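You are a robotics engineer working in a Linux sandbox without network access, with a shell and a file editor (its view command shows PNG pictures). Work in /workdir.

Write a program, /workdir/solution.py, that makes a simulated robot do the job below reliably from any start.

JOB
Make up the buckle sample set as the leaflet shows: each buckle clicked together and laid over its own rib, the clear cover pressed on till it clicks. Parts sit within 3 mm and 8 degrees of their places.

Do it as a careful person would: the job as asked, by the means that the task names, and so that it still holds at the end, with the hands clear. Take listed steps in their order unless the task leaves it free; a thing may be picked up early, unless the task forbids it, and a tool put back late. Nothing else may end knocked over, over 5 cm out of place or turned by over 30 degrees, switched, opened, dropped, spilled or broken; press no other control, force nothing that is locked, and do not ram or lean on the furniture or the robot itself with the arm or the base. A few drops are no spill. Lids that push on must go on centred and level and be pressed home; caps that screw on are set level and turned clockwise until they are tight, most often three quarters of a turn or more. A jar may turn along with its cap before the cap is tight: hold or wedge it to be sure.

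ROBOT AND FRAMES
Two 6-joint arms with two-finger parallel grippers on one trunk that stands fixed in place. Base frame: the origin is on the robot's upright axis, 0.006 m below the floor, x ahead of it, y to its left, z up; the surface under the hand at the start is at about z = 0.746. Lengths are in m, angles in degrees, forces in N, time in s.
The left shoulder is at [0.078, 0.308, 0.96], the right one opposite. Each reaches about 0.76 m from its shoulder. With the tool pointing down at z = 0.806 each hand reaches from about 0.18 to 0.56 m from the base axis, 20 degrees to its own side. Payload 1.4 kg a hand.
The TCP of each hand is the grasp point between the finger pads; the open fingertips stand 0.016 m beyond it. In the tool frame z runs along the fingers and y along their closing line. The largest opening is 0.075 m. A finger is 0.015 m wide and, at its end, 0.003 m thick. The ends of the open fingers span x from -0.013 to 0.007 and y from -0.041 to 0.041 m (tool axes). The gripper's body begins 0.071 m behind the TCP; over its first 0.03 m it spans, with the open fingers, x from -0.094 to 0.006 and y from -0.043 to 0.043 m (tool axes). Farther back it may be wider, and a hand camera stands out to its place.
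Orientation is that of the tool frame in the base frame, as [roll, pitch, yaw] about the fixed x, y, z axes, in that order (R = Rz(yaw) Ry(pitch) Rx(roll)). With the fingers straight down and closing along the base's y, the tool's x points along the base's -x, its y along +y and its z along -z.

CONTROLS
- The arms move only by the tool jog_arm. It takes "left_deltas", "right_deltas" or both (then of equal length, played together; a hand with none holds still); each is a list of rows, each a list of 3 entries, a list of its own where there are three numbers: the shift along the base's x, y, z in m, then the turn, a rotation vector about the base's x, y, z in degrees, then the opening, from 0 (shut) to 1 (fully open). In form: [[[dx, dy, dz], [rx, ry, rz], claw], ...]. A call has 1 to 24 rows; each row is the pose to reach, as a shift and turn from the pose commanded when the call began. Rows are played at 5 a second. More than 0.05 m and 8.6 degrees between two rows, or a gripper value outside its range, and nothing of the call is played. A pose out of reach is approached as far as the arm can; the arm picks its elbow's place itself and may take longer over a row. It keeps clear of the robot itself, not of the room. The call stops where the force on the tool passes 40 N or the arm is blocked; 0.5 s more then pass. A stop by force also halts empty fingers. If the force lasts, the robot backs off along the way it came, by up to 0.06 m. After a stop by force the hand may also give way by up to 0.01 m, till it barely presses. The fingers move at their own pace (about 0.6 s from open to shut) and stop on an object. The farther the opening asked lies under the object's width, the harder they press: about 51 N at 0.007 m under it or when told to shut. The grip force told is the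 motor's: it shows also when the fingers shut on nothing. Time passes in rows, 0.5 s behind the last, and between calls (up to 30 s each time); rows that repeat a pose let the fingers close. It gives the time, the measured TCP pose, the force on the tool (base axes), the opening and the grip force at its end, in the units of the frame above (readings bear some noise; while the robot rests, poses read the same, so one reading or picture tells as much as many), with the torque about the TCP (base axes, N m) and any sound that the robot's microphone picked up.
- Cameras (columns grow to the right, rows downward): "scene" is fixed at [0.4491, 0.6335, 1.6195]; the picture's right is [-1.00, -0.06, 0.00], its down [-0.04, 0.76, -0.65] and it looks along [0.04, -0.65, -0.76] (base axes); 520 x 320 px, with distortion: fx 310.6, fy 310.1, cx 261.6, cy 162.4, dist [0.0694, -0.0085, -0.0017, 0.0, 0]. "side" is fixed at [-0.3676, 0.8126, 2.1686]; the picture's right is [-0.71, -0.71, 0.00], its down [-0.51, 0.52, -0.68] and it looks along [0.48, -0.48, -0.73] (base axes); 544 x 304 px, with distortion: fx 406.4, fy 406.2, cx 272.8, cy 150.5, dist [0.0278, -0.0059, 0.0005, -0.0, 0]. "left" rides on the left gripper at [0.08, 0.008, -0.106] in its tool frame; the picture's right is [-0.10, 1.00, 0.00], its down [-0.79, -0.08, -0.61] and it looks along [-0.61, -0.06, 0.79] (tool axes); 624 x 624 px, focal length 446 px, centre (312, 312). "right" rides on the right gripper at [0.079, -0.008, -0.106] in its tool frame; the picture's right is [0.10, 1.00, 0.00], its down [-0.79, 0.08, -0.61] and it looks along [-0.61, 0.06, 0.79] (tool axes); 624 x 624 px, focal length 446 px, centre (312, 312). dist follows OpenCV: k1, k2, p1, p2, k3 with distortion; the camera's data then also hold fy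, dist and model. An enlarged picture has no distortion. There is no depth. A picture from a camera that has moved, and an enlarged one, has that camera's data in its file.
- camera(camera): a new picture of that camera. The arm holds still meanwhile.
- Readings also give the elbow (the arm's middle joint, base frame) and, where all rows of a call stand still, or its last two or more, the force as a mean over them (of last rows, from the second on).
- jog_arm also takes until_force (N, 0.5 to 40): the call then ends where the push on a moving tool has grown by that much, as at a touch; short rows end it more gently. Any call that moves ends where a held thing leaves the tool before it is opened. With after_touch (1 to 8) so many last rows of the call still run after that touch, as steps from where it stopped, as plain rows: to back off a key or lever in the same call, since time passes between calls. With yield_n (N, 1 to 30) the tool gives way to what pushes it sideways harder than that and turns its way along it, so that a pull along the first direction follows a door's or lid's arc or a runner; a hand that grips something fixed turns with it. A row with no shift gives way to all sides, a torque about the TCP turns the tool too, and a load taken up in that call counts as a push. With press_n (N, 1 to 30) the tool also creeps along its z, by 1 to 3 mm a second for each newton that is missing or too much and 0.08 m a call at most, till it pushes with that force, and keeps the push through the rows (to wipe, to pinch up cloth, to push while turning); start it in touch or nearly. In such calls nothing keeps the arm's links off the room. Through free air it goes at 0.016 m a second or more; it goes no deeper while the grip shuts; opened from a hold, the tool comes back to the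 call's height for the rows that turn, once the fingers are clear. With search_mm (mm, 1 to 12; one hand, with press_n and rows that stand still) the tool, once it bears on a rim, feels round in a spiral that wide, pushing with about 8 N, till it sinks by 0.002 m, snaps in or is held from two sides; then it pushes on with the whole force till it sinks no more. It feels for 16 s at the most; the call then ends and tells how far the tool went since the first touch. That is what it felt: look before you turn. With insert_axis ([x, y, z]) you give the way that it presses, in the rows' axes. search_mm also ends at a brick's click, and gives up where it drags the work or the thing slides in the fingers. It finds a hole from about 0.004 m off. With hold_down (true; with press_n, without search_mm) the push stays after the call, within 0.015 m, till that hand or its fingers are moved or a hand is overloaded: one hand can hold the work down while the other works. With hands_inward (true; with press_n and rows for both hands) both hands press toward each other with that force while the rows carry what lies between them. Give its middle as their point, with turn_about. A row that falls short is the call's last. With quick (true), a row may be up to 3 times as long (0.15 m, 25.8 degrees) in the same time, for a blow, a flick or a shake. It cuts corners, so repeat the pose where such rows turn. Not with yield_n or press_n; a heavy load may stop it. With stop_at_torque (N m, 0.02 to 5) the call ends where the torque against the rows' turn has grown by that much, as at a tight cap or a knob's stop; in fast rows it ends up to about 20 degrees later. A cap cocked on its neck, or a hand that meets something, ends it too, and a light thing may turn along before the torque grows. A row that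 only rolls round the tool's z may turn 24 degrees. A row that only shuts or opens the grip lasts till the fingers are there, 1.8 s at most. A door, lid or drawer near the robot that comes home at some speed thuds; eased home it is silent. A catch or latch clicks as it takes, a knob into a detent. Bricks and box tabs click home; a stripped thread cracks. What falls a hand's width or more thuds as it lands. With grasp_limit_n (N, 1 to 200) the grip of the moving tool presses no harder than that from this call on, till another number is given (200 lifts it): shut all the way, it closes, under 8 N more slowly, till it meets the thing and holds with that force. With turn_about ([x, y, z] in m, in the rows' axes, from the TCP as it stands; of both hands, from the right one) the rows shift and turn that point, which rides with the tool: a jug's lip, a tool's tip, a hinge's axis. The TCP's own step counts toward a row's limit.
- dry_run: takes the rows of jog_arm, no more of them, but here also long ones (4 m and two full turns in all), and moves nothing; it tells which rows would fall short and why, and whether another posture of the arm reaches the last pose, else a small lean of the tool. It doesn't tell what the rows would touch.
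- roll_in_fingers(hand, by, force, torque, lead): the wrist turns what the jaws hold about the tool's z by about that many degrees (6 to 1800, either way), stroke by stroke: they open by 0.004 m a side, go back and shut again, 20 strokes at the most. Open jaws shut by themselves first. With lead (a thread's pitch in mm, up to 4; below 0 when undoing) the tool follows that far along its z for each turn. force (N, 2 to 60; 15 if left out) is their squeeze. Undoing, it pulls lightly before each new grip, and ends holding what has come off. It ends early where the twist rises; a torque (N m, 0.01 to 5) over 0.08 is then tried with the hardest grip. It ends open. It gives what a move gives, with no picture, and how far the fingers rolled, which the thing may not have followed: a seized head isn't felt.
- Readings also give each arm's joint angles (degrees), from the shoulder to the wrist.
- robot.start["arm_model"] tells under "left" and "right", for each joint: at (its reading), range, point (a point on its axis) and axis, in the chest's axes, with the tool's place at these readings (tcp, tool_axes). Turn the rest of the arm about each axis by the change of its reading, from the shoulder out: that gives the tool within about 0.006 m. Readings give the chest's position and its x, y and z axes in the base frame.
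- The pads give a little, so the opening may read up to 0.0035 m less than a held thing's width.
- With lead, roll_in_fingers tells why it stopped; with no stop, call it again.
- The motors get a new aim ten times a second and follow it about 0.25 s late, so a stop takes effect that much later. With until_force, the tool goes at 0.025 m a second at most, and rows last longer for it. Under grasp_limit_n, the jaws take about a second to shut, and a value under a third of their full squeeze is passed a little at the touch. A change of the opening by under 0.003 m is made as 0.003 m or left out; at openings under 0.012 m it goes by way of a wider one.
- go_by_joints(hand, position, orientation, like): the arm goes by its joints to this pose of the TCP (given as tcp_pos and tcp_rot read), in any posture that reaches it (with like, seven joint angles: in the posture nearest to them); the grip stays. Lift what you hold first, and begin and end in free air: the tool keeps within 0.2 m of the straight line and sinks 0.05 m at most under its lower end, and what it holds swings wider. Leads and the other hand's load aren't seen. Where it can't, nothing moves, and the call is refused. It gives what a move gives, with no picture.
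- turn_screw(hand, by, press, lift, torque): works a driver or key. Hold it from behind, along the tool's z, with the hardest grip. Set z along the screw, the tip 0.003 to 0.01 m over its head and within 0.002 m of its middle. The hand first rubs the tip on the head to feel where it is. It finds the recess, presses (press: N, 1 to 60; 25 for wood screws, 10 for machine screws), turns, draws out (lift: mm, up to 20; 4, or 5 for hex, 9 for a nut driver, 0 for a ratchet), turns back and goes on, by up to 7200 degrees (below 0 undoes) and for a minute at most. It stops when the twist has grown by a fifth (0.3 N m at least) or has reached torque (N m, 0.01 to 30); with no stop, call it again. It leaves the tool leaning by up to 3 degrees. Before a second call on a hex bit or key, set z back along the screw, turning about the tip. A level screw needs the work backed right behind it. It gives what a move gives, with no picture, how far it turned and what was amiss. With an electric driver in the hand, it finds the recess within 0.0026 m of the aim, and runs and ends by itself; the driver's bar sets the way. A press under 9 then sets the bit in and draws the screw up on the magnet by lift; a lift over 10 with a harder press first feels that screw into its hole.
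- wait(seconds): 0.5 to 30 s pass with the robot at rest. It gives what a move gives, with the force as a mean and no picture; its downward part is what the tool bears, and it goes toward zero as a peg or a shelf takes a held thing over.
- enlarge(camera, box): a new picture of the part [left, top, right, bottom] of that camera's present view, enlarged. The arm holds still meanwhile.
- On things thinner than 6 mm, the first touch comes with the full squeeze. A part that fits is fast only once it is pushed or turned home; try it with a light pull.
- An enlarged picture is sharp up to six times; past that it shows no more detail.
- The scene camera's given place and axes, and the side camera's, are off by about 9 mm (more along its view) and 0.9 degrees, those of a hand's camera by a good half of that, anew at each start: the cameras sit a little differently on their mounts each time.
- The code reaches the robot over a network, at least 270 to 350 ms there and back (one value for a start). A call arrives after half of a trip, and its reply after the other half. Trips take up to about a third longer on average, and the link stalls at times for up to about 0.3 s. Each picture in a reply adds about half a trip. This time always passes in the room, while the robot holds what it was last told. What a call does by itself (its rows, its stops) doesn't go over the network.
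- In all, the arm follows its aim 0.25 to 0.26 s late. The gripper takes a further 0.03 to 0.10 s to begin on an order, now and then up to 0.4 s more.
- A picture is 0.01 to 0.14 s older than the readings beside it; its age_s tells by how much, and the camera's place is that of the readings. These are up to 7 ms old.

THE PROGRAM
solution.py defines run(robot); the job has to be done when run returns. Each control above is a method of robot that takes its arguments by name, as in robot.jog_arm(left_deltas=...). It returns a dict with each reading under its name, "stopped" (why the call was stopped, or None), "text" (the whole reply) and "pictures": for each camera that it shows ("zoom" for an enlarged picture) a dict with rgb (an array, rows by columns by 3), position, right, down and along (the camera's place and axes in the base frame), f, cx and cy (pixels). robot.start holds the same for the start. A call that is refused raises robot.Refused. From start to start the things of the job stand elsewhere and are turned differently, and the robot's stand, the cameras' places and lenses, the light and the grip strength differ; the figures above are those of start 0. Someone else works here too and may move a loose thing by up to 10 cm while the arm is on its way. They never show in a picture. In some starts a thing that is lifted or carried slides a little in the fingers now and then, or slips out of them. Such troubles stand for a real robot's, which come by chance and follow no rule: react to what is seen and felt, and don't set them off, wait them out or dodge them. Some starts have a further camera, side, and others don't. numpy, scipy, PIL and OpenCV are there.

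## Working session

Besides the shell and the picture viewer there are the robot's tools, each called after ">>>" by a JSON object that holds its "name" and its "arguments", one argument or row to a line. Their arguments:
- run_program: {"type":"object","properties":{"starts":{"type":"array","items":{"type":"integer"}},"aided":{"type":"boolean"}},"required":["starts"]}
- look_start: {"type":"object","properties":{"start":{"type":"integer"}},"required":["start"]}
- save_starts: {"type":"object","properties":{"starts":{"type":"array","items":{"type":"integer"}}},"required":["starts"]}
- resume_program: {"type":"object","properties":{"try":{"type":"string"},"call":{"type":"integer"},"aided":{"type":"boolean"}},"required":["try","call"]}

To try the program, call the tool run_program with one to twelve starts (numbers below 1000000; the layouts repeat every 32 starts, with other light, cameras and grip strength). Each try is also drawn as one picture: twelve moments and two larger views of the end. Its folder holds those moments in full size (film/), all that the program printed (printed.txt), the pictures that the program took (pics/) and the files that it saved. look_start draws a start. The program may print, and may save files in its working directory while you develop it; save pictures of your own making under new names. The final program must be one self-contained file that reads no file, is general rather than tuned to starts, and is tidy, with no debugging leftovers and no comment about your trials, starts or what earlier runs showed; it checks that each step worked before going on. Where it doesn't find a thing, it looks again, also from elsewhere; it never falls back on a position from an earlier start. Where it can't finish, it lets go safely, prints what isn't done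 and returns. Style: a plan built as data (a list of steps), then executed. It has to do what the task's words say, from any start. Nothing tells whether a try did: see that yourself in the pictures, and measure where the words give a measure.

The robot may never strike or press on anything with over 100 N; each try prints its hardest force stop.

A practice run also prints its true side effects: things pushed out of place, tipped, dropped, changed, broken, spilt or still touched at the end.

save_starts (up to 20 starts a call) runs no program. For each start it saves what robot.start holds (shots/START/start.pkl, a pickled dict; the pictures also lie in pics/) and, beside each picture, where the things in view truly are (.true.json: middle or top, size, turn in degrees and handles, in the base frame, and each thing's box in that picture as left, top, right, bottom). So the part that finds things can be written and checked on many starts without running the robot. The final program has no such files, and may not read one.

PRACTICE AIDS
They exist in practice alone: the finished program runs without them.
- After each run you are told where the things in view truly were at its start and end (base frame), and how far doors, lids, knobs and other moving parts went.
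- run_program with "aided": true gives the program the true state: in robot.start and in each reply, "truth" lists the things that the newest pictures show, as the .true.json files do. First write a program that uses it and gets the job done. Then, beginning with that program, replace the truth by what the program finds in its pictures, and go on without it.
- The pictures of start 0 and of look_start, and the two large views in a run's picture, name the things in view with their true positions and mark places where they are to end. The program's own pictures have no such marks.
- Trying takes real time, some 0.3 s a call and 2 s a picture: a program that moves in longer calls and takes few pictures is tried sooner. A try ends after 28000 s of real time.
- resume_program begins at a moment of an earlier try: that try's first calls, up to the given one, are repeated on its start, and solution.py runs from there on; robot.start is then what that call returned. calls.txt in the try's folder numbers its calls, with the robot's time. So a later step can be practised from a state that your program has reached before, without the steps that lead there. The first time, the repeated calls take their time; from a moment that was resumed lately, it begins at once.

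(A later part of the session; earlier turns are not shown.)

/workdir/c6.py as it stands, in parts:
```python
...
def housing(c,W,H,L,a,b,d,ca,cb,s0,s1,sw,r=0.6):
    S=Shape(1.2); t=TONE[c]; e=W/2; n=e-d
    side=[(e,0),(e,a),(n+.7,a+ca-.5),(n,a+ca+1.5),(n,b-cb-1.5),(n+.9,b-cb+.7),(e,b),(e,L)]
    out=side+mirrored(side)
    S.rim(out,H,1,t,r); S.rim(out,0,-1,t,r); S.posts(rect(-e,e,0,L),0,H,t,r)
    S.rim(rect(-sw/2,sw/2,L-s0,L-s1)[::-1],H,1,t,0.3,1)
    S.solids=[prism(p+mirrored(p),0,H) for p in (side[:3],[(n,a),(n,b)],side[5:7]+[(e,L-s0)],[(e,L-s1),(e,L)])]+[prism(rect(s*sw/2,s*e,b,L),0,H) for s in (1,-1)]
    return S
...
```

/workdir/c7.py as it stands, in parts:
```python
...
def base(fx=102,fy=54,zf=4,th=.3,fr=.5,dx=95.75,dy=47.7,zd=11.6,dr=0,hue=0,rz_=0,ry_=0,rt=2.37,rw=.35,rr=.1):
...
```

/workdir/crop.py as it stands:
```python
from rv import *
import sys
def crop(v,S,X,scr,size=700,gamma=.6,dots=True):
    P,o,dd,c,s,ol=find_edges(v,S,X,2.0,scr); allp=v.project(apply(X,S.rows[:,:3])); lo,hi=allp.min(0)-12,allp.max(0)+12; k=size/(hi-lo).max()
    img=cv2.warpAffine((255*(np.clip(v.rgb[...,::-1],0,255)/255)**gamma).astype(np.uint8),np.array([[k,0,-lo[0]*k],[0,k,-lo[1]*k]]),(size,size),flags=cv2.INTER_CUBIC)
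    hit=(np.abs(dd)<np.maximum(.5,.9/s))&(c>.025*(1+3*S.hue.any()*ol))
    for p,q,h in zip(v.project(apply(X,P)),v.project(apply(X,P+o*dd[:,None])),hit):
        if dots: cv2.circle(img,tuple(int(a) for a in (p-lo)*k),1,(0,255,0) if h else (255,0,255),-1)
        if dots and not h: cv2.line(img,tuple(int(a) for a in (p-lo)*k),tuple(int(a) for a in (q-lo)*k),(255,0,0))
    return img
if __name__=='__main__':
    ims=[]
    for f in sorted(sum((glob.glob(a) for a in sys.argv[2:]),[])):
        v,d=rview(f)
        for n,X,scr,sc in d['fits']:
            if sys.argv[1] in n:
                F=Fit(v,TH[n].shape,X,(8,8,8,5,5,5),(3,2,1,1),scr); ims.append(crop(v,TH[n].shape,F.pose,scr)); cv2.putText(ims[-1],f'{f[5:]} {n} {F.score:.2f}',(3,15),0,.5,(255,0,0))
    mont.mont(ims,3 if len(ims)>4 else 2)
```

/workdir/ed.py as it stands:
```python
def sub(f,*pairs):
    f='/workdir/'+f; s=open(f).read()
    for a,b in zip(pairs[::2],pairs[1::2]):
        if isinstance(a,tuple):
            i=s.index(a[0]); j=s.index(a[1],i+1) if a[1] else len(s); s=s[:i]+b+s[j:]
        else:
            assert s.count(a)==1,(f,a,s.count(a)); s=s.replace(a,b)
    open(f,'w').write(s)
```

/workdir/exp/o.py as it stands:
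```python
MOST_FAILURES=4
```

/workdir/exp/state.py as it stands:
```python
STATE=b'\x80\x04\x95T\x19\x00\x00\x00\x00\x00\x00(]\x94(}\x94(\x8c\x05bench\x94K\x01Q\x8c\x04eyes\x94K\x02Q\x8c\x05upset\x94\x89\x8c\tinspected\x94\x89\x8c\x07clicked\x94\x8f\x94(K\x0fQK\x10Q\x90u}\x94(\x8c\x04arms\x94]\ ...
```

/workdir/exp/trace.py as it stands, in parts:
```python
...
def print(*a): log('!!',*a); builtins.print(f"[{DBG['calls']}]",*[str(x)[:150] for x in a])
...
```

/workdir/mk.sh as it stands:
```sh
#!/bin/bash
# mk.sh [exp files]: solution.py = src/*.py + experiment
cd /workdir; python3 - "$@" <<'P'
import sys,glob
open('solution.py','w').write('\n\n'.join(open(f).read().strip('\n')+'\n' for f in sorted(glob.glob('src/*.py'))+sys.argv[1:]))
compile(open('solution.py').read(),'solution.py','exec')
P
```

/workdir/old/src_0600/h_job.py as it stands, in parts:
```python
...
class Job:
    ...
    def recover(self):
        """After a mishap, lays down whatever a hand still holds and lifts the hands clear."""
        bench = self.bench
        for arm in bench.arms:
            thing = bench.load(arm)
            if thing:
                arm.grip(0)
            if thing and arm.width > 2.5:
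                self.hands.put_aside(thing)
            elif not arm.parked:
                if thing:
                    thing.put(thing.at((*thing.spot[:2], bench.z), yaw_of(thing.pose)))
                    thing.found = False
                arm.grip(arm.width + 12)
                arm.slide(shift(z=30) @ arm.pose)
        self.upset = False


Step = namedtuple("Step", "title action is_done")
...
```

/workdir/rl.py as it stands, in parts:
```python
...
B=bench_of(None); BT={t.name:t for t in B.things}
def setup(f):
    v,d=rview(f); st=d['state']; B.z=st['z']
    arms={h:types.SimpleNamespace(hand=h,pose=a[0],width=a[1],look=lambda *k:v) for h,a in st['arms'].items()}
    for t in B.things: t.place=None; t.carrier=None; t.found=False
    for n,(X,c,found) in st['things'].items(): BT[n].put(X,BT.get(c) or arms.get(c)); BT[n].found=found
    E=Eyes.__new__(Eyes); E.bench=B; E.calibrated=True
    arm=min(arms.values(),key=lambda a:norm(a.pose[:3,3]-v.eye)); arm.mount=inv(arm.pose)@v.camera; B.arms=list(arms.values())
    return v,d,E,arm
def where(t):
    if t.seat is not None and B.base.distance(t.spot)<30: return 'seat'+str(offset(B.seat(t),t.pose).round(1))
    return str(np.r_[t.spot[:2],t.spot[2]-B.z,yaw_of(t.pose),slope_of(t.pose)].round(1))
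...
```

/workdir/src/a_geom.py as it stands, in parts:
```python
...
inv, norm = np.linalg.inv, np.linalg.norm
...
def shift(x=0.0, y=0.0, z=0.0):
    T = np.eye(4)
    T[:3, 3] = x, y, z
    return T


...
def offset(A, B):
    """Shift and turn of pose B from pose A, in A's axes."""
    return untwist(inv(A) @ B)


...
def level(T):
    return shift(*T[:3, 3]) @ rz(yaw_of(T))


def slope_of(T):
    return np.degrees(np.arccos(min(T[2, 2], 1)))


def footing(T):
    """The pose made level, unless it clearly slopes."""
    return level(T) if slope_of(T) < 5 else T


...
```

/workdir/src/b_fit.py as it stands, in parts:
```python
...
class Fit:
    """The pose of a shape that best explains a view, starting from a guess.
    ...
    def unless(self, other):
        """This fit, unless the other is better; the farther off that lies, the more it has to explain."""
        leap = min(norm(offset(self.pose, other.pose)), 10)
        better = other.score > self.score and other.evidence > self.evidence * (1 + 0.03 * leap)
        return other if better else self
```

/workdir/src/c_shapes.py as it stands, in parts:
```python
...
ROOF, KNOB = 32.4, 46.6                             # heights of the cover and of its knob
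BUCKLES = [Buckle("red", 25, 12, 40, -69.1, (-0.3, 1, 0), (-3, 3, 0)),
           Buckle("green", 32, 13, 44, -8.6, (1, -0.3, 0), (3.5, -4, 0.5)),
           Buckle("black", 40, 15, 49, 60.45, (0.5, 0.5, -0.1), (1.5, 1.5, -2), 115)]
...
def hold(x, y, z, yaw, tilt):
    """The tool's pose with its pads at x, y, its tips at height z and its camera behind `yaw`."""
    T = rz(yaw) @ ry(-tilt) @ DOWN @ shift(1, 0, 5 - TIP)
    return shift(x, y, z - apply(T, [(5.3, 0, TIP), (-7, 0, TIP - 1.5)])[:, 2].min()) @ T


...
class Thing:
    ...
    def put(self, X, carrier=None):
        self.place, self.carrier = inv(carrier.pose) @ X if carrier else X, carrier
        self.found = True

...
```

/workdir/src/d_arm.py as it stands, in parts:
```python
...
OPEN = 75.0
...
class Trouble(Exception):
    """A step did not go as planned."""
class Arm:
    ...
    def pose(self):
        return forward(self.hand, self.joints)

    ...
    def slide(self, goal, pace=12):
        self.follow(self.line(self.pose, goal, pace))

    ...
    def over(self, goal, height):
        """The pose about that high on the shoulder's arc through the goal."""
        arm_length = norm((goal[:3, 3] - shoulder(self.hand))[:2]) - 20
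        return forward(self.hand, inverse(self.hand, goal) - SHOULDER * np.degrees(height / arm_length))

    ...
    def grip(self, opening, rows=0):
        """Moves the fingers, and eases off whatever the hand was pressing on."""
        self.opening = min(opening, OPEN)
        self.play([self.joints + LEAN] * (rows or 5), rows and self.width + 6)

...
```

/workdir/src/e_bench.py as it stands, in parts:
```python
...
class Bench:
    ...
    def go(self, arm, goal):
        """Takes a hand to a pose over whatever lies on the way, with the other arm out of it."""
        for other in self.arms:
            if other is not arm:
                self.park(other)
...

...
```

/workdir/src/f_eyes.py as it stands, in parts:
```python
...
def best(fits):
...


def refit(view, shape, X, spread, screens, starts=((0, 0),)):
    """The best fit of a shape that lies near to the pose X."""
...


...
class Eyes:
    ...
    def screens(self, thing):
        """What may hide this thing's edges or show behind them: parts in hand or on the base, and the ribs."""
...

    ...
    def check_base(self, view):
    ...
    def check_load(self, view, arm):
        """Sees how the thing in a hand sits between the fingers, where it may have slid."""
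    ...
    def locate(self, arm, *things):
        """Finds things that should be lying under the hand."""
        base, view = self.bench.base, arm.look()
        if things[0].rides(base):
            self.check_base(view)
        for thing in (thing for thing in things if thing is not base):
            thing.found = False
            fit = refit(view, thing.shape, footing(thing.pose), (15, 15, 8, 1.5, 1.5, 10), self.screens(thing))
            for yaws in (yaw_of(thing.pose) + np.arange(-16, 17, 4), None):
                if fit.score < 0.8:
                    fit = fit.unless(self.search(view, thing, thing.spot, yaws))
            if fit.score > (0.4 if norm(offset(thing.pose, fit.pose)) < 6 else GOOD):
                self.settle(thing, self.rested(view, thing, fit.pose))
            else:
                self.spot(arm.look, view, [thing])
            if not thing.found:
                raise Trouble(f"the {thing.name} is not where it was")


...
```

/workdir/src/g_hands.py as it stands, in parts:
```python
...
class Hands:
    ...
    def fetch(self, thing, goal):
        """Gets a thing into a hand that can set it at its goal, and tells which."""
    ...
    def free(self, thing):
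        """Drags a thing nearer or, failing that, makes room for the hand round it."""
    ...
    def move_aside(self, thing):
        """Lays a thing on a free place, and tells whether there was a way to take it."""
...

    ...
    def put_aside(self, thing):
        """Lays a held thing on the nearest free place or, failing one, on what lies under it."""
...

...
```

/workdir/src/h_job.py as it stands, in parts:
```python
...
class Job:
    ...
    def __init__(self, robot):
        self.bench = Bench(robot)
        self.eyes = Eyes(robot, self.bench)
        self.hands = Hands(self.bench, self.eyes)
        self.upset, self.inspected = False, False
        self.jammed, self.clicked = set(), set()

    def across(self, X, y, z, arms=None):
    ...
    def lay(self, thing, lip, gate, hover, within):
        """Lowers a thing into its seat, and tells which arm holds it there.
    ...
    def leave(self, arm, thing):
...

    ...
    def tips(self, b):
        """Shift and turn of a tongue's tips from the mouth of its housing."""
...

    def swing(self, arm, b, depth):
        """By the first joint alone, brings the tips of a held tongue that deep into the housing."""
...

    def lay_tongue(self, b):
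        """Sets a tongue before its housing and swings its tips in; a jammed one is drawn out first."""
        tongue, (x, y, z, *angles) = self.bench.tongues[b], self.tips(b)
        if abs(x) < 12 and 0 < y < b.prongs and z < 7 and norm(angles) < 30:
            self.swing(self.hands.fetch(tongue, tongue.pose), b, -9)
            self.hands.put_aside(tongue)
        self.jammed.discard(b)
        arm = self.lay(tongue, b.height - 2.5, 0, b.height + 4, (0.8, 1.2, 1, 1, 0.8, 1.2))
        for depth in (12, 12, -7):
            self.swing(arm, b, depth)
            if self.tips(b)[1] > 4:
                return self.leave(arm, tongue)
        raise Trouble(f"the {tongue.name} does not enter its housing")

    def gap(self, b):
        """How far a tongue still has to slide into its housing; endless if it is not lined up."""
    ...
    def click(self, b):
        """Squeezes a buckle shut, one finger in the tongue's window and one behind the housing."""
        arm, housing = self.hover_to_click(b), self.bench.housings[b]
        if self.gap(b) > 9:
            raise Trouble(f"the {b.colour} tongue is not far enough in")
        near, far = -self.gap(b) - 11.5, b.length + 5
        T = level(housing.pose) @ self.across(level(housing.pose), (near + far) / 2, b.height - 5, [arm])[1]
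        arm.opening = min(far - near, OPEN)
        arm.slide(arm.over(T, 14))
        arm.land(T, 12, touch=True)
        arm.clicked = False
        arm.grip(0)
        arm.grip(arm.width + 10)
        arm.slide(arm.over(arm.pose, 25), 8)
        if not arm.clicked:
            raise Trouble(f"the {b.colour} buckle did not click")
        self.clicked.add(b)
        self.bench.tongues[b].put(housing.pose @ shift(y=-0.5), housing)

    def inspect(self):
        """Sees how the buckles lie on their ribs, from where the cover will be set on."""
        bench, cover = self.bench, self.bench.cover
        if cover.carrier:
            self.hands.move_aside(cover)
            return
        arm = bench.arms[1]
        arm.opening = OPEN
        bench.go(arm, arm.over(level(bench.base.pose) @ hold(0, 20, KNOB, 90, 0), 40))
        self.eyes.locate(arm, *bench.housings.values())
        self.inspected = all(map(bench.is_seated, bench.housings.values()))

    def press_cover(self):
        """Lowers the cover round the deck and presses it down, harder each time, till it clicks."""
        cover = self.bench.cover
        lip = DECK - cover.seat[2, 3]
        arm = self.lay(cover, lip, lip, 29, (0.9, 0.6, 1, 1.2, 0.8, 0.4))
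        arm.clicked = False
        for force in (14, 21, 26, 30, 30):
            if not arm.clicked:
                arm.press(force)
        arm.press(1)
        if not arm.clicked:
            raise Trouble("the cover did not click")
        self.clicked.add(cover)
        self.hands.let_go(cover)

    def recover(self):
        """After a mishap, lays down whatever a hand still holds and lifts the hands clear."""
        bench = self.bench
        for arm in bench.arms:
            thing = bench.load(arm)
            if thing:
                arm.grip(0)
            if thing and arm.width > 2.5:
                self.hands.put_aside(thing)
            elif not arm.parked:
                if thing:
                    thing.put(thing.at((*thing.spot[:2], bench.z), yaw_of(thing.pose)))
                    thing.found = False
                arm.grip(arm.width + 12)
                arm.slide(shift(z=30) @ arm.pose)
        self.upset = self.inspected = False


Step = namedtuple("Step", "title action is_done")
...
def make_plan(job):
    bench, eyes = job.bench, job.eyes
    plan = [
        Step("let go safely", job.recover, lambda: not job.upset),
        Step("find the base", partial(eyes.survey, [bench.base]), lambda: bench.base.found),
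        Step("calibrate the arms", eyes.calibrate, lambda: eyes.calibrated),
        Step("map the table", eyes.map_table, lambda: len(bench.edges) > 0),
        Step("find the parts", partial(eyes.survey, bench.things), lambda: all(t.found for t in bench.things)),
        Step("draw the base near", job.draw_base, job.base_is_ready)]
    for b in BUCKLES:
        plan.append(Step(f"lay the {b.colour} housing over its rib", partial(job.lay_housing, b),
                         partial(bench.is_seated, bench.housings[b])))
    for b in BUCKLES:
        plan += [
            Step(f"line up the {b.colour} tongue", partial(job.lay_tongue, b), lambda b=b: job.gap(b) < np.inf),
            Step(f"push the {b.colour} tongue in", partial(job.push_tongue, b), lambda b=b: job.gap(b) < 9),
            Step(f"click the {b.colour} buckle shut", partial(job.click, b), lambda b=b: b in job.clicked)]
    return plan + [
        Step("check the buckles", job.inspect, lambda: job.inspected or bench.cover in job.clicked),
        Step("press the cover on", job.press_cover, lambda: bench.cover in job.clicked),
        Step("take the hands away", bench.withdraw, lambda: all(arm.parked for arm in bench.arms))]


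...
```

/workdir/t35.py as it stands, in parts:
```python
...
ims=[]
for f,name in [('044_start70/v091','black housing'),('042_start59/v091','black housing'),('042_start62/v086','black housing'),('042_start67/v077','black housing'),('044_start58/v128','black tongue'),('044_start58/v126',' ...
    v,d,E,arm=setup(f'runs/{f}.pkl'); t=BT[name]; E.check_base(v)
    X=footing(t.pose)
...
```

```bash
cd /workdir && cat > /tmp/e2.py <<'E'
from ed import sub
sub('src/h_job.py',
'''        self.upset, self.inspected = False, False
        self.jammed, self.clicked = set(), set()
''','''        self.upset = False
        self.jammed, self.clicked, self.inspected = set(), set(), set()
''',
('''    def lay_tongue(self, b):''','''        arm = self.lay(tongue, b.height - 2.5'''),
'''    def strays(self):
        """The tongues and the cover, where they lie on the base otherwise than they should."""
        bench = self.bench
        loose = [bench.cover] * (bench.cover not in self.clicked)
        loose += [tongue for b, tongue in bench.tongues.items() if self.gap(b) == np.inf]
        return [thing for thing in loose if thing.carrier is bench.base]

    def clear_base(self):
        """Takes a stray thing off the base; a tongue is first drawn out of its housing."""
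        thing = self.strays()[0]
        for b in (b for b in BUCKLES if self.bench.tongues[b] is thing):
            x, y, *_, yaw = self.tips(b)
            self.jammed.discard(b)
            if abs(x) < 15 and -5 < y < b.length and abs(yaw) < 30:
                arm = self.hands.fetch(thing, thing.pose)
                self.swing(arm, b, -9)
                return self.leave(arm, thing) if self.tips(b)[1] > 0 else self.hands.put_aside(thing)
        if not self.hands.move_aside(thing):
            self.hands.free(thing)

    def lay_tongue(self, b):
        """Sets a tongue before its housing and swings its tips in."""
        tongue = self.bench.tongues[b]
''',
('''        arm.clicked = False
        arm.grip(0)
''','''    def press_cover'''),
'''        arm.clicked = False
        arm.grip(0)
        if arm.clicked:
            self.clicked.add(b)
            self.bench.tongues[b].put(housing.pose @ shift(y=-0.5), housing)
        arm.grip(arm.width + 10)
        arm.slide(arm.over(arm.pose, 25), 8)
        if b not in self.clicked:
            raise Trouble(f"the {b.colour} buckle did not click")

    def inspect(self):
        """Sees how the housings lie on their ribs, from where the cover will be set on."""
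        bench, arm, housings = self.bench, self.bench.arms[1], self.bench.housings.values()
        arm.opening = OPEN
        bench.go(arm, arm.over(level(bench.base.pose) @ hold(0, 20, KNOB, 90, 0), 40))
        self.eyes.locate(arm, *housings)
        if all(map(bench.is_seated, housings)):
            self.inspected = {*housings, *self.clicked}

''',
'''        self.upset = self.inspected = False
''','''        if bench.cover not in self.clicked:
            self.inspected.clear()
        self.upset = False
''',
'''        Step("draw the base near", job.draw_base, job.base_is_ready)]
''','''        Step("clear the base", job.clear_base, lambda: not job.strays()),
        Step("draw the base near", job.draw_base, job.base_is_ready)]
''',
'''                         partial(bench.is_seated, bench.housings[b])))
''','''                         partial(bench.is_seated, bench.housings[b])))
    plan.append(Step("check the housings", job.inspect, lambda: len(job.inspected) > 0))
''',
'''lambda: job.inspected or bench.cover in job.clicked),''','''lambda: job.inspected >= set(BUCKLES)),''')
E
PYTHONPATH=. python3 /tmp/e2.py; ./mk.sh; python3 lint.py | grep -v foreign
```

```text
ARITY 775 re.search('heard.*(snap|click)', reply['text'])
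unbound {'trouble'}
unused ['run']
long [1135, 1292, 1325, 1426, 1801, 1810]
```

```bash
cd /workdir && cat > t36.py <<'E'
from rl import *
t=BT['black tongue']
v,d,E,arm=setup('runs/044_start58/v127.pkl'); E.check_base(v); E.check_load(v,arm); print(where(t)); L=inv(B.base.pose)@t.pose
for n in (128,129):
    v,d,E,arm=setup(f'runs/044_start58/v{n}.pkl'); t.put(B.base.pose@L,B.base); E.locate(arm,t); print(where(t),Fit(v,t.shape,t.pose,(1,)*6,(),E.screens(t)).score); L=t.place
for f,names in [('044_start70/v091','hb tb'),('042_start59/v091','hb tb'),('042_start62/v086','hb tb'),('042_start67/v077','hb tb'),('040_start54/v090','hb tb'),('040_start54/v087','tb'),('042_start63/v077','tb'),('042_start64/v102','hb tb'),('039_start48/v077','hb tb'),('042_start65/v131','c'),('044_start76/v086','c'),('044_start74/v081','c'),('042_start62/v041','hg')]:
    v,d,E,arm=setup(f'runs/{f}.pkl'); T=[BT[dict(hb='black housing',tb='black tongue',c='cover',hg='green housing')[k]] for k in names.split()]
    E.locate(arm,*T); print(f,*[(where(t),round(Fit(v,t.shape,t.pose,(1,)*6,(),E.screens(t)).score,2)) for t in T])
E
python3 t36.py | sed 's/np.float64//g'
```

```text
seat[-2.2 15.8 -0.4 -0.5 -0.2 -1.9]
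seat[-2.1 15.4  0.1  0.5  0.  -1.8] 0.7741935483870968
seat[-2.4 15.5  0.1  0.5  0.  -1.4] 0.6871794871794872
044_start70/v091 ('seat[ 0.7  1.9 -0.  -0.  -0.   0.2]', (0.63)) ('seat[-0.  33.9  0.3  0.5 -0.  -0.3]', (0.9))
042_start59/v091 ('seat[-0.1  1.8 -0.  -0.  -0.   0. ]', (0.67)) ('seat[-0.5 34.3  0.3  0.5 -0.  -0.3]', (0.94))
042_start62/v086 ('seat[-0.2  1.6 -0.  -0.  -0.   0.1]', (0.67)) ('seat[-0.3 34.2  0.3  0.5  0.  -0.2]', (0.9))
042_start67/v077 ('seat[ 0.6  0.6  0.  -0.  -0.  -0. ]', (0.77)) ('seat[-0.1 35.3  0.3  0.5 -0.  -0.3]', (0.93))
040_start54/v090 ('seat[ 0.3  2.2 -0.  -0.  -0.  -0. ]', (0.6)) ('seat[ 0.1 32.1  0.3  0.5  0.  -0.5]', (0.86))
040_start54/v087 ('seat[-1.  12.4  3.1 16.8 -0.6 -2. ]', (0.75))
042_start63/v077 ('seat[-0.6 14.   3.2 16.6 -0.5 -2.4]', (0.78))
042_start64/v102 ('seat[-0.4  0.4 -0.  -0.  -0.  -0.2]', (0.95)) ('seat[-4.1 15.8  0.1  0.5  0.  -9.3]', (0.76))
039_start48/v077 ('seat[ 0.4 -1.  -0.  -0.   0.   0.2]', (0.73)) ('seat[-2.8  8.2  0.1  0.5  0.  -2.4]', (0.85))
042_start65/v131 ('seat[ 13.3 -82.9   7.5  15.1  -1.2   0.8]', (0.66))
044_start76/v086 ('[683.2  23.8  -1.3  82.9   0.3]', (0.76))
044_start74/v081 ('[ 641.  -167.2   -1.8   84.1    0.3]', (0.83))
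042_start62/v041 ('[513.2 238.5  -2.9 -86.1   0.9]', (1.0))
```

```bash
cd /workdir && sed -n 1,161p src/a_geom.py
```

```text
"""Makes up the buckle sample set: housings over their ribs, tongues clicked in, cover pressed on.

Lengths are in mm and angles in degrees. Poses are 4 x 4 matrices. Every thing has its origin on
its underside, with z up and, once assembled, y pointing from the base's labels to its ribs.
"""
import copy
import itertools
import re
from collections import Counter, namedtuple
from functools import partial

import cv2
import numpy as np
from scipy.optimize import least_squares
from scipy.spatial import ConvexHull
from scipy.spatial.transform import Rotation

inv, norm = np.linalg.inv, np.linalg.norm


# ---------------------------------------------------------------- poses

def shift(x=0.0, y=0.0, z=0.0):
    T = np.eye(4)
    T[:3, 3] = x, y, z
    return T


def turn(axis, angle):
    c, s = np.cos(np.radians(angle)), np.sin(np.radians(angle))
    i, j = (axis + 1) % 3, (axis + 2) % 3
    T = np.eye(4)
    T[i, i], T[i, j], T[j, i], T[j, j] = c, -s, s, c
    return T


def rx(angle):
    return turn(0, angle)


def ry(angle):
    return turn(1, angle)


def rz(angle):
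    return turn(2, angle)


def pose(rotation, position):
    T = shift(*position)
    T[:3, :3] = rotation
    return T


def apply(T, points):
    return np.asarray(points, float) @ T[:3, :3].T + T[:3, 3]


def twist(x):
    return pose(Rotation.from_rotvec(x[3:], degrees=True).as_matrix(), x[:3])


def untwist(T):
    return np.r_[T[:3, 3], Rotation.from_matrix(T[:3, :3]).as_rotvec(degrees=True)]


def offset(A, B):
    """Shift and turn of pose B from pose A, in A's axes."""
    return untwist(inv(A) @ B)


def yaw_of(T):
    return np.degrees(np.arctan2(T[1, 0], T[0, 0]))


def level(T):
    return shift(*T[:3, 3]) @ rz(yaw_of(T))


def slope_of(T):
    return np.degrees(np.arccos(min(T[2, 2], 1)))


def footing(T):
    """The pose made level, unless it clearly slopes."""
    return level(T) if slope_of(T) < 5 else T


def eased(count):
    """Shares of a way that begin and end slowly."""
    s = np.linspace(0, 1, int(np.ceil(1.5 * max(count, 1))) + 1)[1:]
    return s * s * (3 - 2 * s)


def wrap(angle, period=360):
    return (angle + period / 2) % period - period / 2


def unit(v):
    return v / np.maximum(norm(v, axis=-1, keepdims=True), 1e-9)


# ---------------------------------------------------------------- kinematics

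SIDE = {"left": 1, "right": -1}
UPPER_ARM, FOREARM, WRIST = 264.0, np.hypot(245, 60), 74.0
STRAIGHT = np.degrees(np.arctan2(60, 245))          # elbow angle of the stretched arm
WRIST_TO_TCP = np.array([44.0, 0.0, 166.3])
JOINT_MIN = np.array([-120, -60, STRAIGHT + 17, -88, -88, -118])
JOINT_MAX = np.array([120, 118, 160, 88, 88, 118])
DOWN = ry(180)                                      # fingers down, camera toward the robot
TIP = 16.0                                          # fingertips beyond the TCP


def shoulder(hand):
    return np.array([60.0, 300.0 * SIDE[hand], 960.0])


def heading(hand, spot):
    """The level pose at a spot whose x points away from the shoulder."""
    return shift(*spot) @ rz(np.degrees(np.arctan2(*(spot - shoulder(hand))[1::-1])))


def chain(hand, q):
    """Frames at the shoulder, elbow, forearm's end, wrist and TCP."""
    A = shift(*shoulder(hand)) @ rz(q[0]) @ shift(20) @ ry(q[1])
    B = A @ shift(z=UPPER_ARM) @ ry(q[2] - STRAIGHT)
    C = B @ shift(z=FOREARM) @ ry(q[3] + STRAIGHT - 90)
    D = C @ shift(WRIST) @ rz(q[4]) @ rx(q[5]) @ ry(90)
    return A, B, C, D, D @ shift(*WRIST_TO_TCP)


def forward(hand, q):
    return chain(hand, q)[-1]


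def jacobian(hand, q, point=np.eye(4)):
    """Shift and turn, per degree of each joint, of a pose that rides with the tool."""
    here = forward(hand, q) @ point
    return np.array([offset(here, forward(hand, q + d) @ point) for d in 0.1 * np.eye(6)]).T / 0.1


def inverse(hand, T):
    """Joint angles for a TCP pose; beyond the arm's length, those that come nearest."""
    w = apply(T, -WRIST_TO_TCP) - shoulder(hand)
    azimuth = np.arctan2(w[1], w[0])
    M = rz(-np.degrees(azimuth)) @ T @ ry(-90)
    pitch = np.arctan2(-M[2, 0], M[0, 0])
    r, z = np.hypot(w[0], w[1]) - 20 - WRIST * np.cos(pitch), w[2] + WRIST * np.sin(pitch)
    cosine = (r * r + z * z - UPPER_ARM ** 2 - FOREARM ** 2) / (2 * UPPER_ARM * FOREARM)
    bend = max(np.arccos(np.clip(cosine, -1, 1)), np.radians(JOINT_MIN[2] - STRAIGHT))
    lean = np.arctan2(r, z) - np.arctan2(FOREARM * np.sin(bend), UPPER_ARM + FOREARM * cosine)
    q = np.degrees([azimuth, lean, bend, pitch - lean - bend,
                    np.arcsin(np.clip(M[1, 0], -1, 1)), np.arctan2(-M[1, 2], M[1, 1])])
    return q + [0, 0, STRAIGHT, 90 - STRAIGHT, 0, 0]


def leeway(hand, T):
    """Least distance of any joint from its limit at this pose; not above zero out of reach."""
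    q = inverse(hand, T)
    return min((q - JOINT_MIN).min(), (JOINT_MAX - q).min())
```

```bash
cd /workdir && cat > /tmp/e3.py <<'E'
from ed import sub
sub('src/f_eyes.py',
'''            fit = refit(view, thing.shape, footing(thing.pose), (15, 15, 8, 1.5, 1.5, 10), self.screens(thing))
''','''            fit = best(refit(view, thing.shape, X, (15, 15, 8, 1.5, 1.5, 10), self.screens(thing))
                       for X in (level(thing.pose), footing(thing.pose)))
''')
E
PYTHONPATH=. python3 /tmp/e3.py; python3 t36.py | sed 's/np.float64//g' | tail -8; ./mk.sh exp/o.py exp/trace.py; python3 lint.py | grep -v foreign | cut -c1-200
```

```text
040_start54/v087 ('seat[-1.4 10.2  0.1  0.5  0.  -1.8]', (0.82))
042_start63/v077 ('seat[-0.6 14.   3.2 16.6 -0.5 -2.4]', (0.78))
042_start64/v102 ('seat[-0.4  0.4 -0.  -0.  -0.  -0.2]', (0.95)) ('seat[-4.1 15.8  0.1  0.5  0.  -9.3]', (0.76))
039_start48/v077 ('seat[ 0.4 -1.  -0.  -0.   0.   0.2]', (0.73)) ('seat[-2.8  8.2  0.1  0.5  0.  -2.4]', (0.85))
042_start65/v131 ('seat[ 13.3 -82.9   7.5  15.1  -1.2   0.8]', (0.66))
044_start76/v086 ('[683.2  23.8  -1.3  82.9   0.3]', (0.76))
044_start74/v081 ('[ 641.  -167.2   -1.8   84.1    0.3]', (0.83))
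042_start62/v041 ('[513.4 238.4  -3.3 -86.1   0.4]', (1.0))
ARITY 1940 U(io.BytesIO(STATE)).load()
ARITY 775 re.search('heard.*(snap|click)', reply['text'])
ARITY 1960 U(io.BytesIO(STATE)).load()
unbound {'experiment', 'trouble', 'STATE'}
unused ['persistent_id', 'persistent_load']
long [1135, 1292, 1427, 1802, 1811, 1861, 1872, 1875, 1880, 1886, 1887, 1903, 1904, 1906, 1909, 1915, 1918, 1919, 1923, 1927, 1928, 1929, 1934, 1935, 1942, 1960]
```

```bash
cd /workdir && cat > /tmp/e4.py <<'E'
from ed import sub
sub('src/f_eyes.py',
'''            fit = best(refit(view, thing.shape, X, (15, 15, 8, 1.5, 1.5, 10), self.screens(thing))
                       for X in (level(thing.pose), footing(thing.pose)))
''','''            fit = refit(view, thing.shape, footing(thing.pose), (15, 15, 8, 1.5, 1.5, 10),
                        self.screens(thing))
''')
sub('src/b_fit.py',
('''        """This fit, unless the other is better;''',None),
'''        """This fit, unless the other is better: much better, if it lies far off and no flatter."""
        flatter = slope_of(other.pose) < slope_of(self.pose) - 5
        leap = 0 if flatter else min(norm(offset(self.pose, other.pose)), 10)
        better = other.score > self.score and other.evidence > self.evidence * (1 + 0.03 * leap)
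        return other if better else self
''')
E
PYTHONPATH=. python3 /tmp/e4.py; python3 t36.py | sed 's/np.float64//g' ; ./mk.sh exp/o.py exp/trace.py
```

```text
seat[-2.2 15.8 -0.4 -0.5 -0.2 -1.9]
seat[-2.1 15.4  0.1  0.5  0.  -1.8] 0.7741935483870968
seat[-2.4 15.5  0.1  0.5  0.  -1.4] 0.6871794871794872
044_start70/v091 ('seat[ 0.7  1.9 -0.  -0.  -0.   0.2]', (0.63)) ('seat[-0.  33.9  0.3  0.5 -0.  -0.3]', (0.9))
042_start59/v091 ('seat[-0.1  1.8 -0.  -0.  -0.   0. ]', (0.67)) ('seat[-0.5 34.3  0.3  0.5 -0.  -0.3]', (0.94))
042_start62/v086 ('seat[-0.2  1.6 -0.  -0.  -0.   0.1]', (0.67)) ('seat[-0.3 34.2  0.3  0.5  0.  -0.2]', (0.9))
042_start67/v077 ('seat[ 0.6  0.6  0.  -0.  -0.  -0. ]', (0.77)) ('seat[-0.1 35.3  0.3  0.5 -0.  -0.3]', (0.93))
040_start54/v090 ('seat[ 0.3  2.2 -0.  -0.  -0.  -0. ]', (0.6)) ('seat[ 0.1 32.1  0.3  0.5  0.  -0.5]', (0.86))
040_start54/v087 ('seat[-1.4 10.2  0.1  0.5  0.  -1.8]', (0.82))
042_start63/v077 ('seat[-1.  11.7  0.1  0.5  0.  -2.4]', (0.96))
042_start64/v102 ('seat[-0.4  0.4 -0.  -0.  -0.  -0.2]', (0.95)) ('seat[-4.1 15.8  0.1  0.5  0.  -9.3]', (0.76))
039_start48/v077 ('seat[ 0.4 -1.  -0.  -0.   0.   0.2]', (0.73)) ('seat[-2.8  8.2  0.1  0.5  0.  -2.4]', (0.85))
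042_start65/v131 ('seat[ 13.3 -82.9   7.5  15.1  -1.2   0.8]', (0.66))
044_start76/v086 ('[683.2  23.8  -1.3  82.9   0.3]', (0.76))
044_start74/v081 ('[ 641.  -167.2   -1.8   84.1    0.3]', (0.83))
042_start62/v041 ('[513.2 238.5  -2.9 -86.1   0.9]', (1.0))
```

>>> {"name": "run_program", "arguments": {
  "starts": [77,78,79,80,81,82,83,84,85,86,87,90]
}}

```text
start 77: the program ran to its end; ended at 707 s after 279 calls; force stops 0; side effects: none; picture: runs/045_start77/film.png
truly, at the start (base frame, m): grey sample base middle [0.333, 0.021, 0.756], turned 59.0 degrees; red buckle housing middle [0.483, 0.131, 0.749], turned -63.0 degrees; green buckle housing middle [0.418, 0.196, 0.75], turned -74.0 degrees; black buckle housing middle [0.639, 0.261, 0.751], turned -103.0 degrees; red buckle tongue middle [0.525, -0.206, 0.749], turned -90.0 degrees; green buckle tongue middle [0.418, -0.209, 0.75], turned -50.0 degrees; black buckle tongue middle [0.605, -0.363, 0.751], turned -95.0 degrees; clear sample cover middle [0.59, -0.045, 0.767], turned 87.0 degrees
truly, at the end (base frame, m): grey sample base middle [0.375, -0.009, 0.756], turned -136.0 degrees; red buckle housing middle [0.436, 0.027, 0.761], turned -135.0 degrees; green buckle housing middle [0.394, -0.016, 0.762], turned -136.0 degrees; black buckle housing middle [0.346, -0.066, 0.763], turned -135.0 degrees; red buckle tongue middle [0.421, 0.042, 0.761], turned -135.0 degrees; green buckle tongue middle [0.379, -0.001, 0.762], turned -136.0 degrees; black buckle tongue middle [0.331, -0.051, 0.763], turned -135.0 degrees; clear sample cover middle [0.375, -0.009, 0.771], turned 44.0 degrees
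[279] The set is made up.

start 78: the program ran to its end; ended at 2178 s after 1018 calls; force stops 0; side effects: none; picture: runs/045_start78/film.png
truly, at the start (base frame, m): grey sample base middle [0.456, -0.085, 0.753], turned -129.0 degrees; red buckle housing middle [0.542, 0.062, 0.747], turned -107.0 degrees; green buckle housing middle [0.655, 0.057, 0.747], turned -96.0 degrees; black buckle housing middle [0.451, 0.105, 0.748], turned -105.0 degrees; red buckle tongue middle [0.411, -0.393, 0.747], turned -103.0 degrees; green buckle tongue middle [0.445, -0.313, 0.747], turned -79.0 degrees; black buckle tongue middle [0.543, -0.462, 0.748], turned -51.0 degrees; clear sample cover middle [0.631, -0.252, 0.764], turned -92.0 degrees
truly, at the end (base frame, m): grey sample base middle [0.344, -0.017, 0.753], turned -139.0 degrees; red buckle housing middle [0.406, 0.016, 0.759], turned -140.0 degrees; green buckle housing middle [0.38, -0.122, 0.747], turned -138.0 degrees; black buckle housing middle [0.451, 0.105, 0.748], turned -105.0 degrees; red buckle tongue middle [0.411, -0.393, 0.747], turned -103.0 degrees; green buckle tongue middle [0.445, -0.313, 0.747], turned -79.0 degrees; black buckle tongue middle [0.543, -0.462, 0.748], turned -51.0 degrees; clear sample cover middle [0.631, -0.252, 0.764], turned -92.0 degrees
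[66] lay the red housing over its rib: the fingers missed the red housing
[73] lay the red housing over its rib: the red housing is not where it was
[108] lay the green housing over its rib: stopped in row 23 (left hand): the held thing left the tool; the commanded pose is now the measured one
[416] lay the green housing over its rib: the green housing does not go into its seat
[714] lay the green housing over its rib: the green housing does not go into its seat
[1011] lay the green housing over its rib: the green housing does not go into its seat
[1018] Not done: lay the green housing over its rib; lay the black housing over its rib; check the housings; line up the red tongue; push the red tongue in;

start 79: the program ran to its end; ended at 1817 s after 756 calls; force stops 0; side effects: none; picture: runs/045_start79/film.png
truly, at the start (base frame, m): grey sample base middle [0.431, -0.115, 0.755], turned 140.0 degrees; red buckle housing middle [0.483, 0.027, 0.748], turned -59.0 degrees; green buckle housing middle [0.575, 0.145, 0.749], turned -87.0 degrees; black buckle housing middle [0.461, 0.104, 0.75], turned -101.0 degrees; red buckle tongue middle [0.611, -0.338, 0.748], turned -77.0 degrees; green buckle tongue middle [0.532, -0.318, 0.749], turned -90.0 degrees; black buckle tongue middle [0.569, -0.503, 0.75], turned -58.0 degrees; clear sample cover middle [0.654, -0.145, 0.766], turned -99.0 degrees
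truly, at the end (base frame, m): grey sample base middle [0.327, 0.013, 0.755], turned -132.0 degrees; red buckle housing middle [0.385, 0.054, 0.76], turned -132.0 degrees; green buckle housing middle [0.346, 0.008, 0.761], turned -132.0 degrees; black buckle housing middle [0.301, -0.046, 0.762], turned -133.0 degrees; red buckle tongue middle [0.369, 0.069, 0.761], turned -132.0 degrees; green buckle tongue middle [0.33, 0.022, 0.761], turned -132.0 degrees; black buckle tongue middle [0.286, -0.031, 0.762], turned -133.0 degrees; clear sample cover middle [0.409, -0.029, 0.782], turned -35.0 degrees
[66] draw the base near: stopped in row 16 (right hand): the held thing left the tool; the commanded pose is now the measured one
[425] lay the black housing over its rib: the black housing does not go into its seat
[605] press the cover on: stopped in row 9 (right hand): the held thing left the tool; the commanded pose is now the measured one
[629] clear the base: stopped in row 7 (right hand): the held thing left the tool; the commanded pose is now the measured one
[653] clear the base: the cover is not where it was
[689] press the cover on: the right hand does not come to its place
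[720] press the cover on: the right hand does not come to its place
[751] press the cover on: the right hand does not come to its place
[756] Not done: press the cover on

start 80: the program ran to its end; ended at 723 s after 299 calls; force stops 0; side effects: none; picture: runs/045_start80/film.png
truly, at the start (base frame, m): grey sample base middle [0.415, -0.1, 0.755], turned 41.0 degrees; red buckle housing middle [0.465, 0.06, 0.749], turned -110.0 degrees; green buckle housing middle [0.548, 0.149, 0.749], turned -91.0 degrees; black buckle housing middle [0.606, 0.229, 0.75], turned -52.0 degrees; red buckle tongue middle [0.605, -0.356, 0.749], turned -65.0 degrees; green buckle tongue middle [0.489, -0.286, 0.749], turned -122.0 degrees; black buckle tongue middle [0.582, -0.441, 0.75], turned -88.0 degrees; clear sample cover middle [0.613, -0.062, 0.766], turned -87.0 degrees
truly, at the end (base frame, m): grey sample base middle [0.347, -0.034, 0.755], turned -140.0 degrees; red buckle housing middle [0.41, -0.002, 0.761], turned -139.0 degrees; green buckle housing middle [0.366, -0.042, 0.761], turned -140.0 degrees; black buckle housing middle [0.314, -0.089, 0.762], turned -140.0 degrees; red buckle tongue middle [0.396, 0.015, 0.761], turned -139.0 degrees; green buckle tongue middle [0.352, -0.025, 0.761], turned -140.0 degrees; black buckle tongue middle [0.3, -0.072, 0.762], turned -140.0 degrees; clear sample cover middle [0.347, -0.034, 0.77], turned 40.0 degrees
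[55] draw the base near: the base is not where it was
[299] The set is made up.

start 81: the program ran to its end; ended at 822 s after 335 calls; force stops 0; side effects: none; picture: runs/045_start81/film.png
truly, at the start (base frame, m): grey sample base middle [0.459, -0.013, 0.762], turned 2.0 degrees; red buckle housing middle [0.515, 0.129, 0.756], turned -110.0 degrees; green buckle housing middle [0.401, 0.177, 0.756], turned -126.0 degrees; black buckle housing middle [0.519, 0.27, 0.757], turned -72.0 degrees; red buckle tongue middle [0.383, -0.241, 0.756], turned -73.0 degrees; green buckle tongue middle [0.592, -0.25, 0.756], turned -65.0 degrees; black buckle tongue middle [0.492, -0.458, 0.757], turned -85.0 degrees; clear sample cover middle [0.65, -0.061, 0.773], turned -95.0 degrees
truly, at the end (base frame, m): grey sample base middle [0.386, 0.0, 0.762], turned -137.0 degrees; red buckle housing middle [0.447, 0.035, 0.768], turned -137.0 degrees; green buckle housing middle [0.405, -0.007, 0.768], turned -137.0 degrees; black buckle housing middle [0.356, -0.056, 0.769], turned -137.0 degrees; red buckle tongue middle [0.432, 0.051, 0.768], turned -137.0 degrees; green buckle tongue middle [0.39, 0.008, 0.768], turned -137.0 degrees; black buckle tongue middle [0.341, -0.04, 0.769], turned -137.0 degrees; clear sample cover middle [0.386, 0.0, 0.777], turned -137.0 degrees
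[47] draw the base near: stopped in row 7 (left hand): the held thing left the tool; the commanded pose is now the measured one
[62] draw the base near: stopped in row 6 (left hand): the held thing left the tool; the commanded pose is now the measured one
[201] push the red tongue in: the right arm did not arrive
[335] The set is made up.

start 82: the program ran to its end; ended at 786 s after 319 calls; force stops 0; side effects: none; picture: runs/045_start82/film.png
truly, at the start (base frame, m): grey sample base middle [0.413, -0.159, 0.744], turned -16.0 degrees; red buckle housing middle [0.483, 0.085, 0.737], turned -77.0 degrees; green buckle housing middle [0.37, 0.136, 0.738], turned -134.0 degrees; black buckle housing middle [0.569, 0.13, 0.739], turned -114.0 degrees; red buckle tongue middle [0.391, -0.287, 0.737], turned -136.0 degrees; green buckle tongue middle [0.52, -0.316, 0.738], turned -96.0 degrees; black buckle tongue middle [0.533, -0.461, 0.739], turned -60.0 degrees; clear sample cover middle [0.632, -0.107, 0.755], turned -91.0 degrees
truly, at the end (base frame, m): grey sample base middle [0.391, -0.038, 0.744], turned -143.0 degrees; red buckle housing middle [0.456, -0.01, 0.749], turned -143.0 degrees; green buckle housing middle [0.409, -0.048, 0.75], turned -143.0 degrees; black buckle housing middle [0.355, -0.091, 0.751], turned -143.0 degrees; red buckle tongue middle [0.443, 0.007, 0.749], turned -143.0 degrees; green buckle tongue middle [0.396, -0.031, 0.75], turned -143.0 degrees; black buckle tongue middle [0.342, -0.074, 0.751], turned -143.0 degrees; clear sample cover middle [0.391, -0.038, 0.759], turned -143.0 degrees
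[192] click the red buckle shut: the red buckle did not click
[319] The set is made up.

start 83: the program ran to its end; ended at 812 s after 330 calls; force stops 0; side effects: none; picture: runs/045_start83/film.png
truly, at the start (base frame, m): grey sample base middle [0.486, -0.174, 0.749], turned -32.0 degrees; red buckle housing middle [0.59, -0.057, 0.742], turned -84.0 degrees; green buckle housing middle [0.453, 0.12, 0.743], turned -70.0 degrees; black buckle housing middle [0.656, 0.228, 0.744], turned -110.0 degrees; red buckle tongue middle [0.462, -0.416, 0.742], turned -116.0 degrees; green buckle tongue middle [0.499, -0.334, 0.743], turned -121.0 degrees; black buckle tongue middle [0.512, -0.547, 0.744], turned -80.0 degrees; clear sample cover middle [0.672, -0.164, 0.76], turned -97.0 degrees
truly, at the end (base frame, m): grey sample base middle [0.375, -0.028, 0.749], turned -140.0 degrees; red buckle housing middle [0.439, 0.005, 0.754], turned -140.0 degrees; green buckle housing middle [0.393, -0.035, 0.755], turned -141.0 degrees; black buckle housing middle [0.342, -0.082, 0.756], turned -140.0 degrees; red buckle tongue middle [0.425, 0.021, 0.754], turned -140.0 degrees; green buckle tongue middle [0.38, -0.019, 0.755], turned -141.0 degrees; black buckle tongue middle [0.328, -0.066, 0.756], turned -140.0 degrees; clear sample cover middle [0.375, -0.028, 0.764], turned 40.0 degrees
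[245] line up the black tongue: the black tongue is not where it was
[330] The set is made up.

start 84: the program ran to its end; ended at 711 s after 292 calls; force stops 0; side effects: none; picture: runs/045_start84/film.png
truly, at the start (base frame, m): grey sample base middle [0.436, -0.116, 0.753], turned 71.0 degrees; red buckle housing middle [0.503, 0.054, 0.746], turned -114.0 degrees; green buckle housing middle [0.579, 0.035, 0.747], turned -93.0 degrees; black buckle housing middle [0.644, 0.206, 0.748], turned -58.0 degrees; red buckle tongue middle [0.467, -0.398, 0.746], turned -79.0 degrees; green buckle tongue middle [0.446, -0.304, 0.747], turned -84.0 degrees; black buckle tongue middle [0.541, -0.494, 0.748], turned -45.0 degrees; clear sample cover middle [0.596, -0.278, 0.764], turned -92.0 degrees
truly, at the end (base frame, m): grey sample base middle [0.355, -0.02, 0.753], turned -144.0 degrees; red buckle housing middle [0.42, 0.008, 0.758], turned -143.0 degrees; green buckle housing middle [0.372, -0.03, 0.759], turned -144.0 degrees; black buckle housing middle [0.318, -0.073, 0.76], turned -143.0 degrees; red buckle tongue middle [0.407, 0.025, 0.758], turned -143.0 degrees; green buckle tongue middle [0.36, -0.013, 0.759], turned -144.0 degrees; black buckle tongue middle [0.305, -0.055, 0.76], turned -143.0 degrees; clear sample cover middle [0.355, -0.02, 0.768], turned 36.0 degrees
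[292] The set is made up.

start 85: the program ran to its end; ended at 764 s after 319 calls; force stops 0; side effects: none; picture: runs/045_start85/film.png
truly, at the start (base frame, m): grey sample base middle [0.422, -0.083, 0.751], turned 144.0 degrees; red buckle housing middle [0.611, -0.019, 0.745], turned -81.0 degrees; green buckle housing middle [0.58, 0.152, 0.745], turned -81.0 degrees; black buckle housing middle [0.535, 0.235, 0.746], turned -101.0 degrees; red buckle tongue middle [0.565, -0.406, 0.745], turned -115.0 degrees; green buckle tongue middle [0.47, -0.289, 0.745], turned -122.0 degrees; black buckle tongue middle [0.539, -0.475, 0.746], turned -88.0 degrees; clear sample cover middle [0.616, -0.244, 0.762], turned 89.0 degrees
truly, at the end (base frame, m): grey sample base middle [0.378, -0.015, 0.751], turned -140.0 degrees; red buckle housing middle [0.44, 0.017, 0.757], turned -139.0 degrees; green buckle housing middle [0.396, -0.023, 0.757], turned -140.0 degrees; black buckle housing middle [0.345, -0.07, 0.758], turned -140.0 degrees; red buckle tongue middle [0.427, 0.033, 0.757], turned -139.0 degrees; green buckle tongue middle [0.382, -0.007, 0.757], turned -140.0 degrees; black buckle tongue middle [0.332, -0.054, 0.758], turned -140.0 degrees; clear sample cover middle [0.378, -0.015, 0.767], turned -140.0 degrees
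[319] The set is made up.

start 86: the program ran to its end; ended at 774 s after 308 calls; force stops 0; side effects: none; picture: runs/045_start86/film.png
truly, at the start (base frame, m): grey sample base middle [0.43, -0.159, 0.747], turned -4.0 degrees; red buckle housing middle [0.522, 0.005, 0.74], turned -76.0 degrees; green buckle housing middle [0.51, 0.2, 0.741], turned -113.0 degrees; black buckle housing middle [0.472, 0.299, 0.742], turned -87.0 degrees; red buckle tongue middle [0.458, -0.367, 0.74], turned -103.0 degrees; green buckle tongue middle [0.407, -0.274, 0.741], turned -81.0 degrees; black buckle tongue middle [0.595, -0.35, 0.742], turned -64.0 degrees; clear sample cover middle [0.623, -0.083, 0.758], turned -86.0 degrees
truly, at the end (base frame, m): grey sample base middle [0.38, -0.012, 0.747], turned -127.0 degrees; red buckle housing middle [0.435, 0.033, 0.752], turned -126.0 degrees; green buckle housing middle [0.399, -0.017, 0.753], turned -127.0 degrees; black buckle housing middle [0.359, -0.073, 0.754], turned -127.0 degrees; red buckle tongue middle [0.417, 0.045, 0.752], turned -126.0 degrees; green buckle tongue middle [0.382, -0.004, 0.753], turned -127.0 degrees; black buckle tongue middle [0.342, -0.06, 0.754], turned -127.0 degrees; clear sample cover middle [0.38, -0.012, 0.762], turned 53.0 degrees
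[15] calibrate the arms: the views of the base do not agree
[308] The set is made up.

start 87: the program ran to its end; ended at 803 s after 331 calls; force stops 0; side effects: none; picture: runs/045_start87/film.png
truly, at the start (base frame, m): grey sample base middle [0.343, -0.132, 0.759], turned -105.0 degrees; red buckle housing middle [0.571, -0.05, 0.753], turned -80.0 degrees; green buckle housing middle [0.474, -0.095, 0.753], turned -113.0 degrees; black buckle housing middle [0.565, 0.115, 0.754], turned -96.0 degrees; red buckle tongue middle [0.387, -0.532, 0.753], turned -82.0 degrees; green buckle tongue middle [0.655, -0.402, 0.753], turned -123.0 degrees; black buckle tongue middle [0.415, -0.639, 0.754], turned -70.0 degrees; clear sample cover middle [0.684, -0.131, 0.77], turned 74.0 degrees
truly, at the end (base frame, m): grey sample base middle [0.386, -0.021, 0.759], turned -140.0 degrees; red buckle housing middle [0.45, 0.01, 0.765], turned -140.0 degrees; green buckle housing middle [0.404, -0.03, 0.765], turned -140.0 degrees; black buckle housing middle [0.353, -0.076, 0.766], turned -140.0 degrees; red buckle tongue middle [0.436, 0.026, 0.765], turned -140.0 degrees; green buckle tongue middle [0.391, -0.014, 0.765], turned -140.0 degrees; black buckle tongue middle [0.339, -0.06, 0.766], turned -140.0 degrees; clear sample cover middle [0.386, -0.021, 0.775], turned -140.0 degrees
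[331] The set is made up.

start 90: the program ran to its end; ended at 579 s after 275 calls; force stops 0; side effects: none; picture: runs/045_start90/film.png
truly, at the start (base frame, m): grey sample base middle [0.449, -0.086, 0.759], turned -3.0 degrees; red buckle housing middle [0.497, 0.156, 0.752], turned -50.0 degrees; green buckle housing middle [0.602, 0.078, 0.753], turned -102.0 degrees; black buckle housing middle [0.479, 0.323, 0.754], turned -111.0 degrees; red buckle tongue middle [0.378, -0.206, 0.752], turned -118.0 degrees; green buckle tongue middle [0.584, -0.245, 0.753], turned -70.0 degrees; black buckle tongue middle [0.469, -0.435, 0.754], turned -80.0 degrees; clear sample cover middle [0.633, -0.067, 0.77], turned -89.0 degrees
truly, at the end (base frame, m): grey sample base middle [0.366, 0.008, 0.759], turned -134.0 degrees; red buckle housing middle [0.425, 0.047, 0.764], turned -135.0 degrees; green buckle housing middle [0.472, -0.054, 0.753], turned -133.0 degrees; black buckle housing middle [0.479, 0.323, 0.754], turned -111.0 degrees; red buckle tongue middle [0.378, -0.206, 0.752], turned -118.0 degrees; green buckle tongue middle [0.584, -0.245, 0.753], turned -70.0 degrees; black buckle tongue middle [0.469, -0.435, 0.754], turned -80.0 degrees; clear sample cover middle [0.633, -0.067, 0.77], turned -89.0 degrees
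[134] lay the green housing over its rib: the green housing does not go into its seat
[171] lay the green housing over its rib: the green housing does not go into its seat
[218] lay the green housing over its rib: the green housing does not go into its seat
[267] lay the green housing over its rib: the green housing does not go into its seat
[275] Not done: lay the green housing over its rib; lay the black housing over its rib; check the housings; line up the red tongue; push the red tongue in;
```

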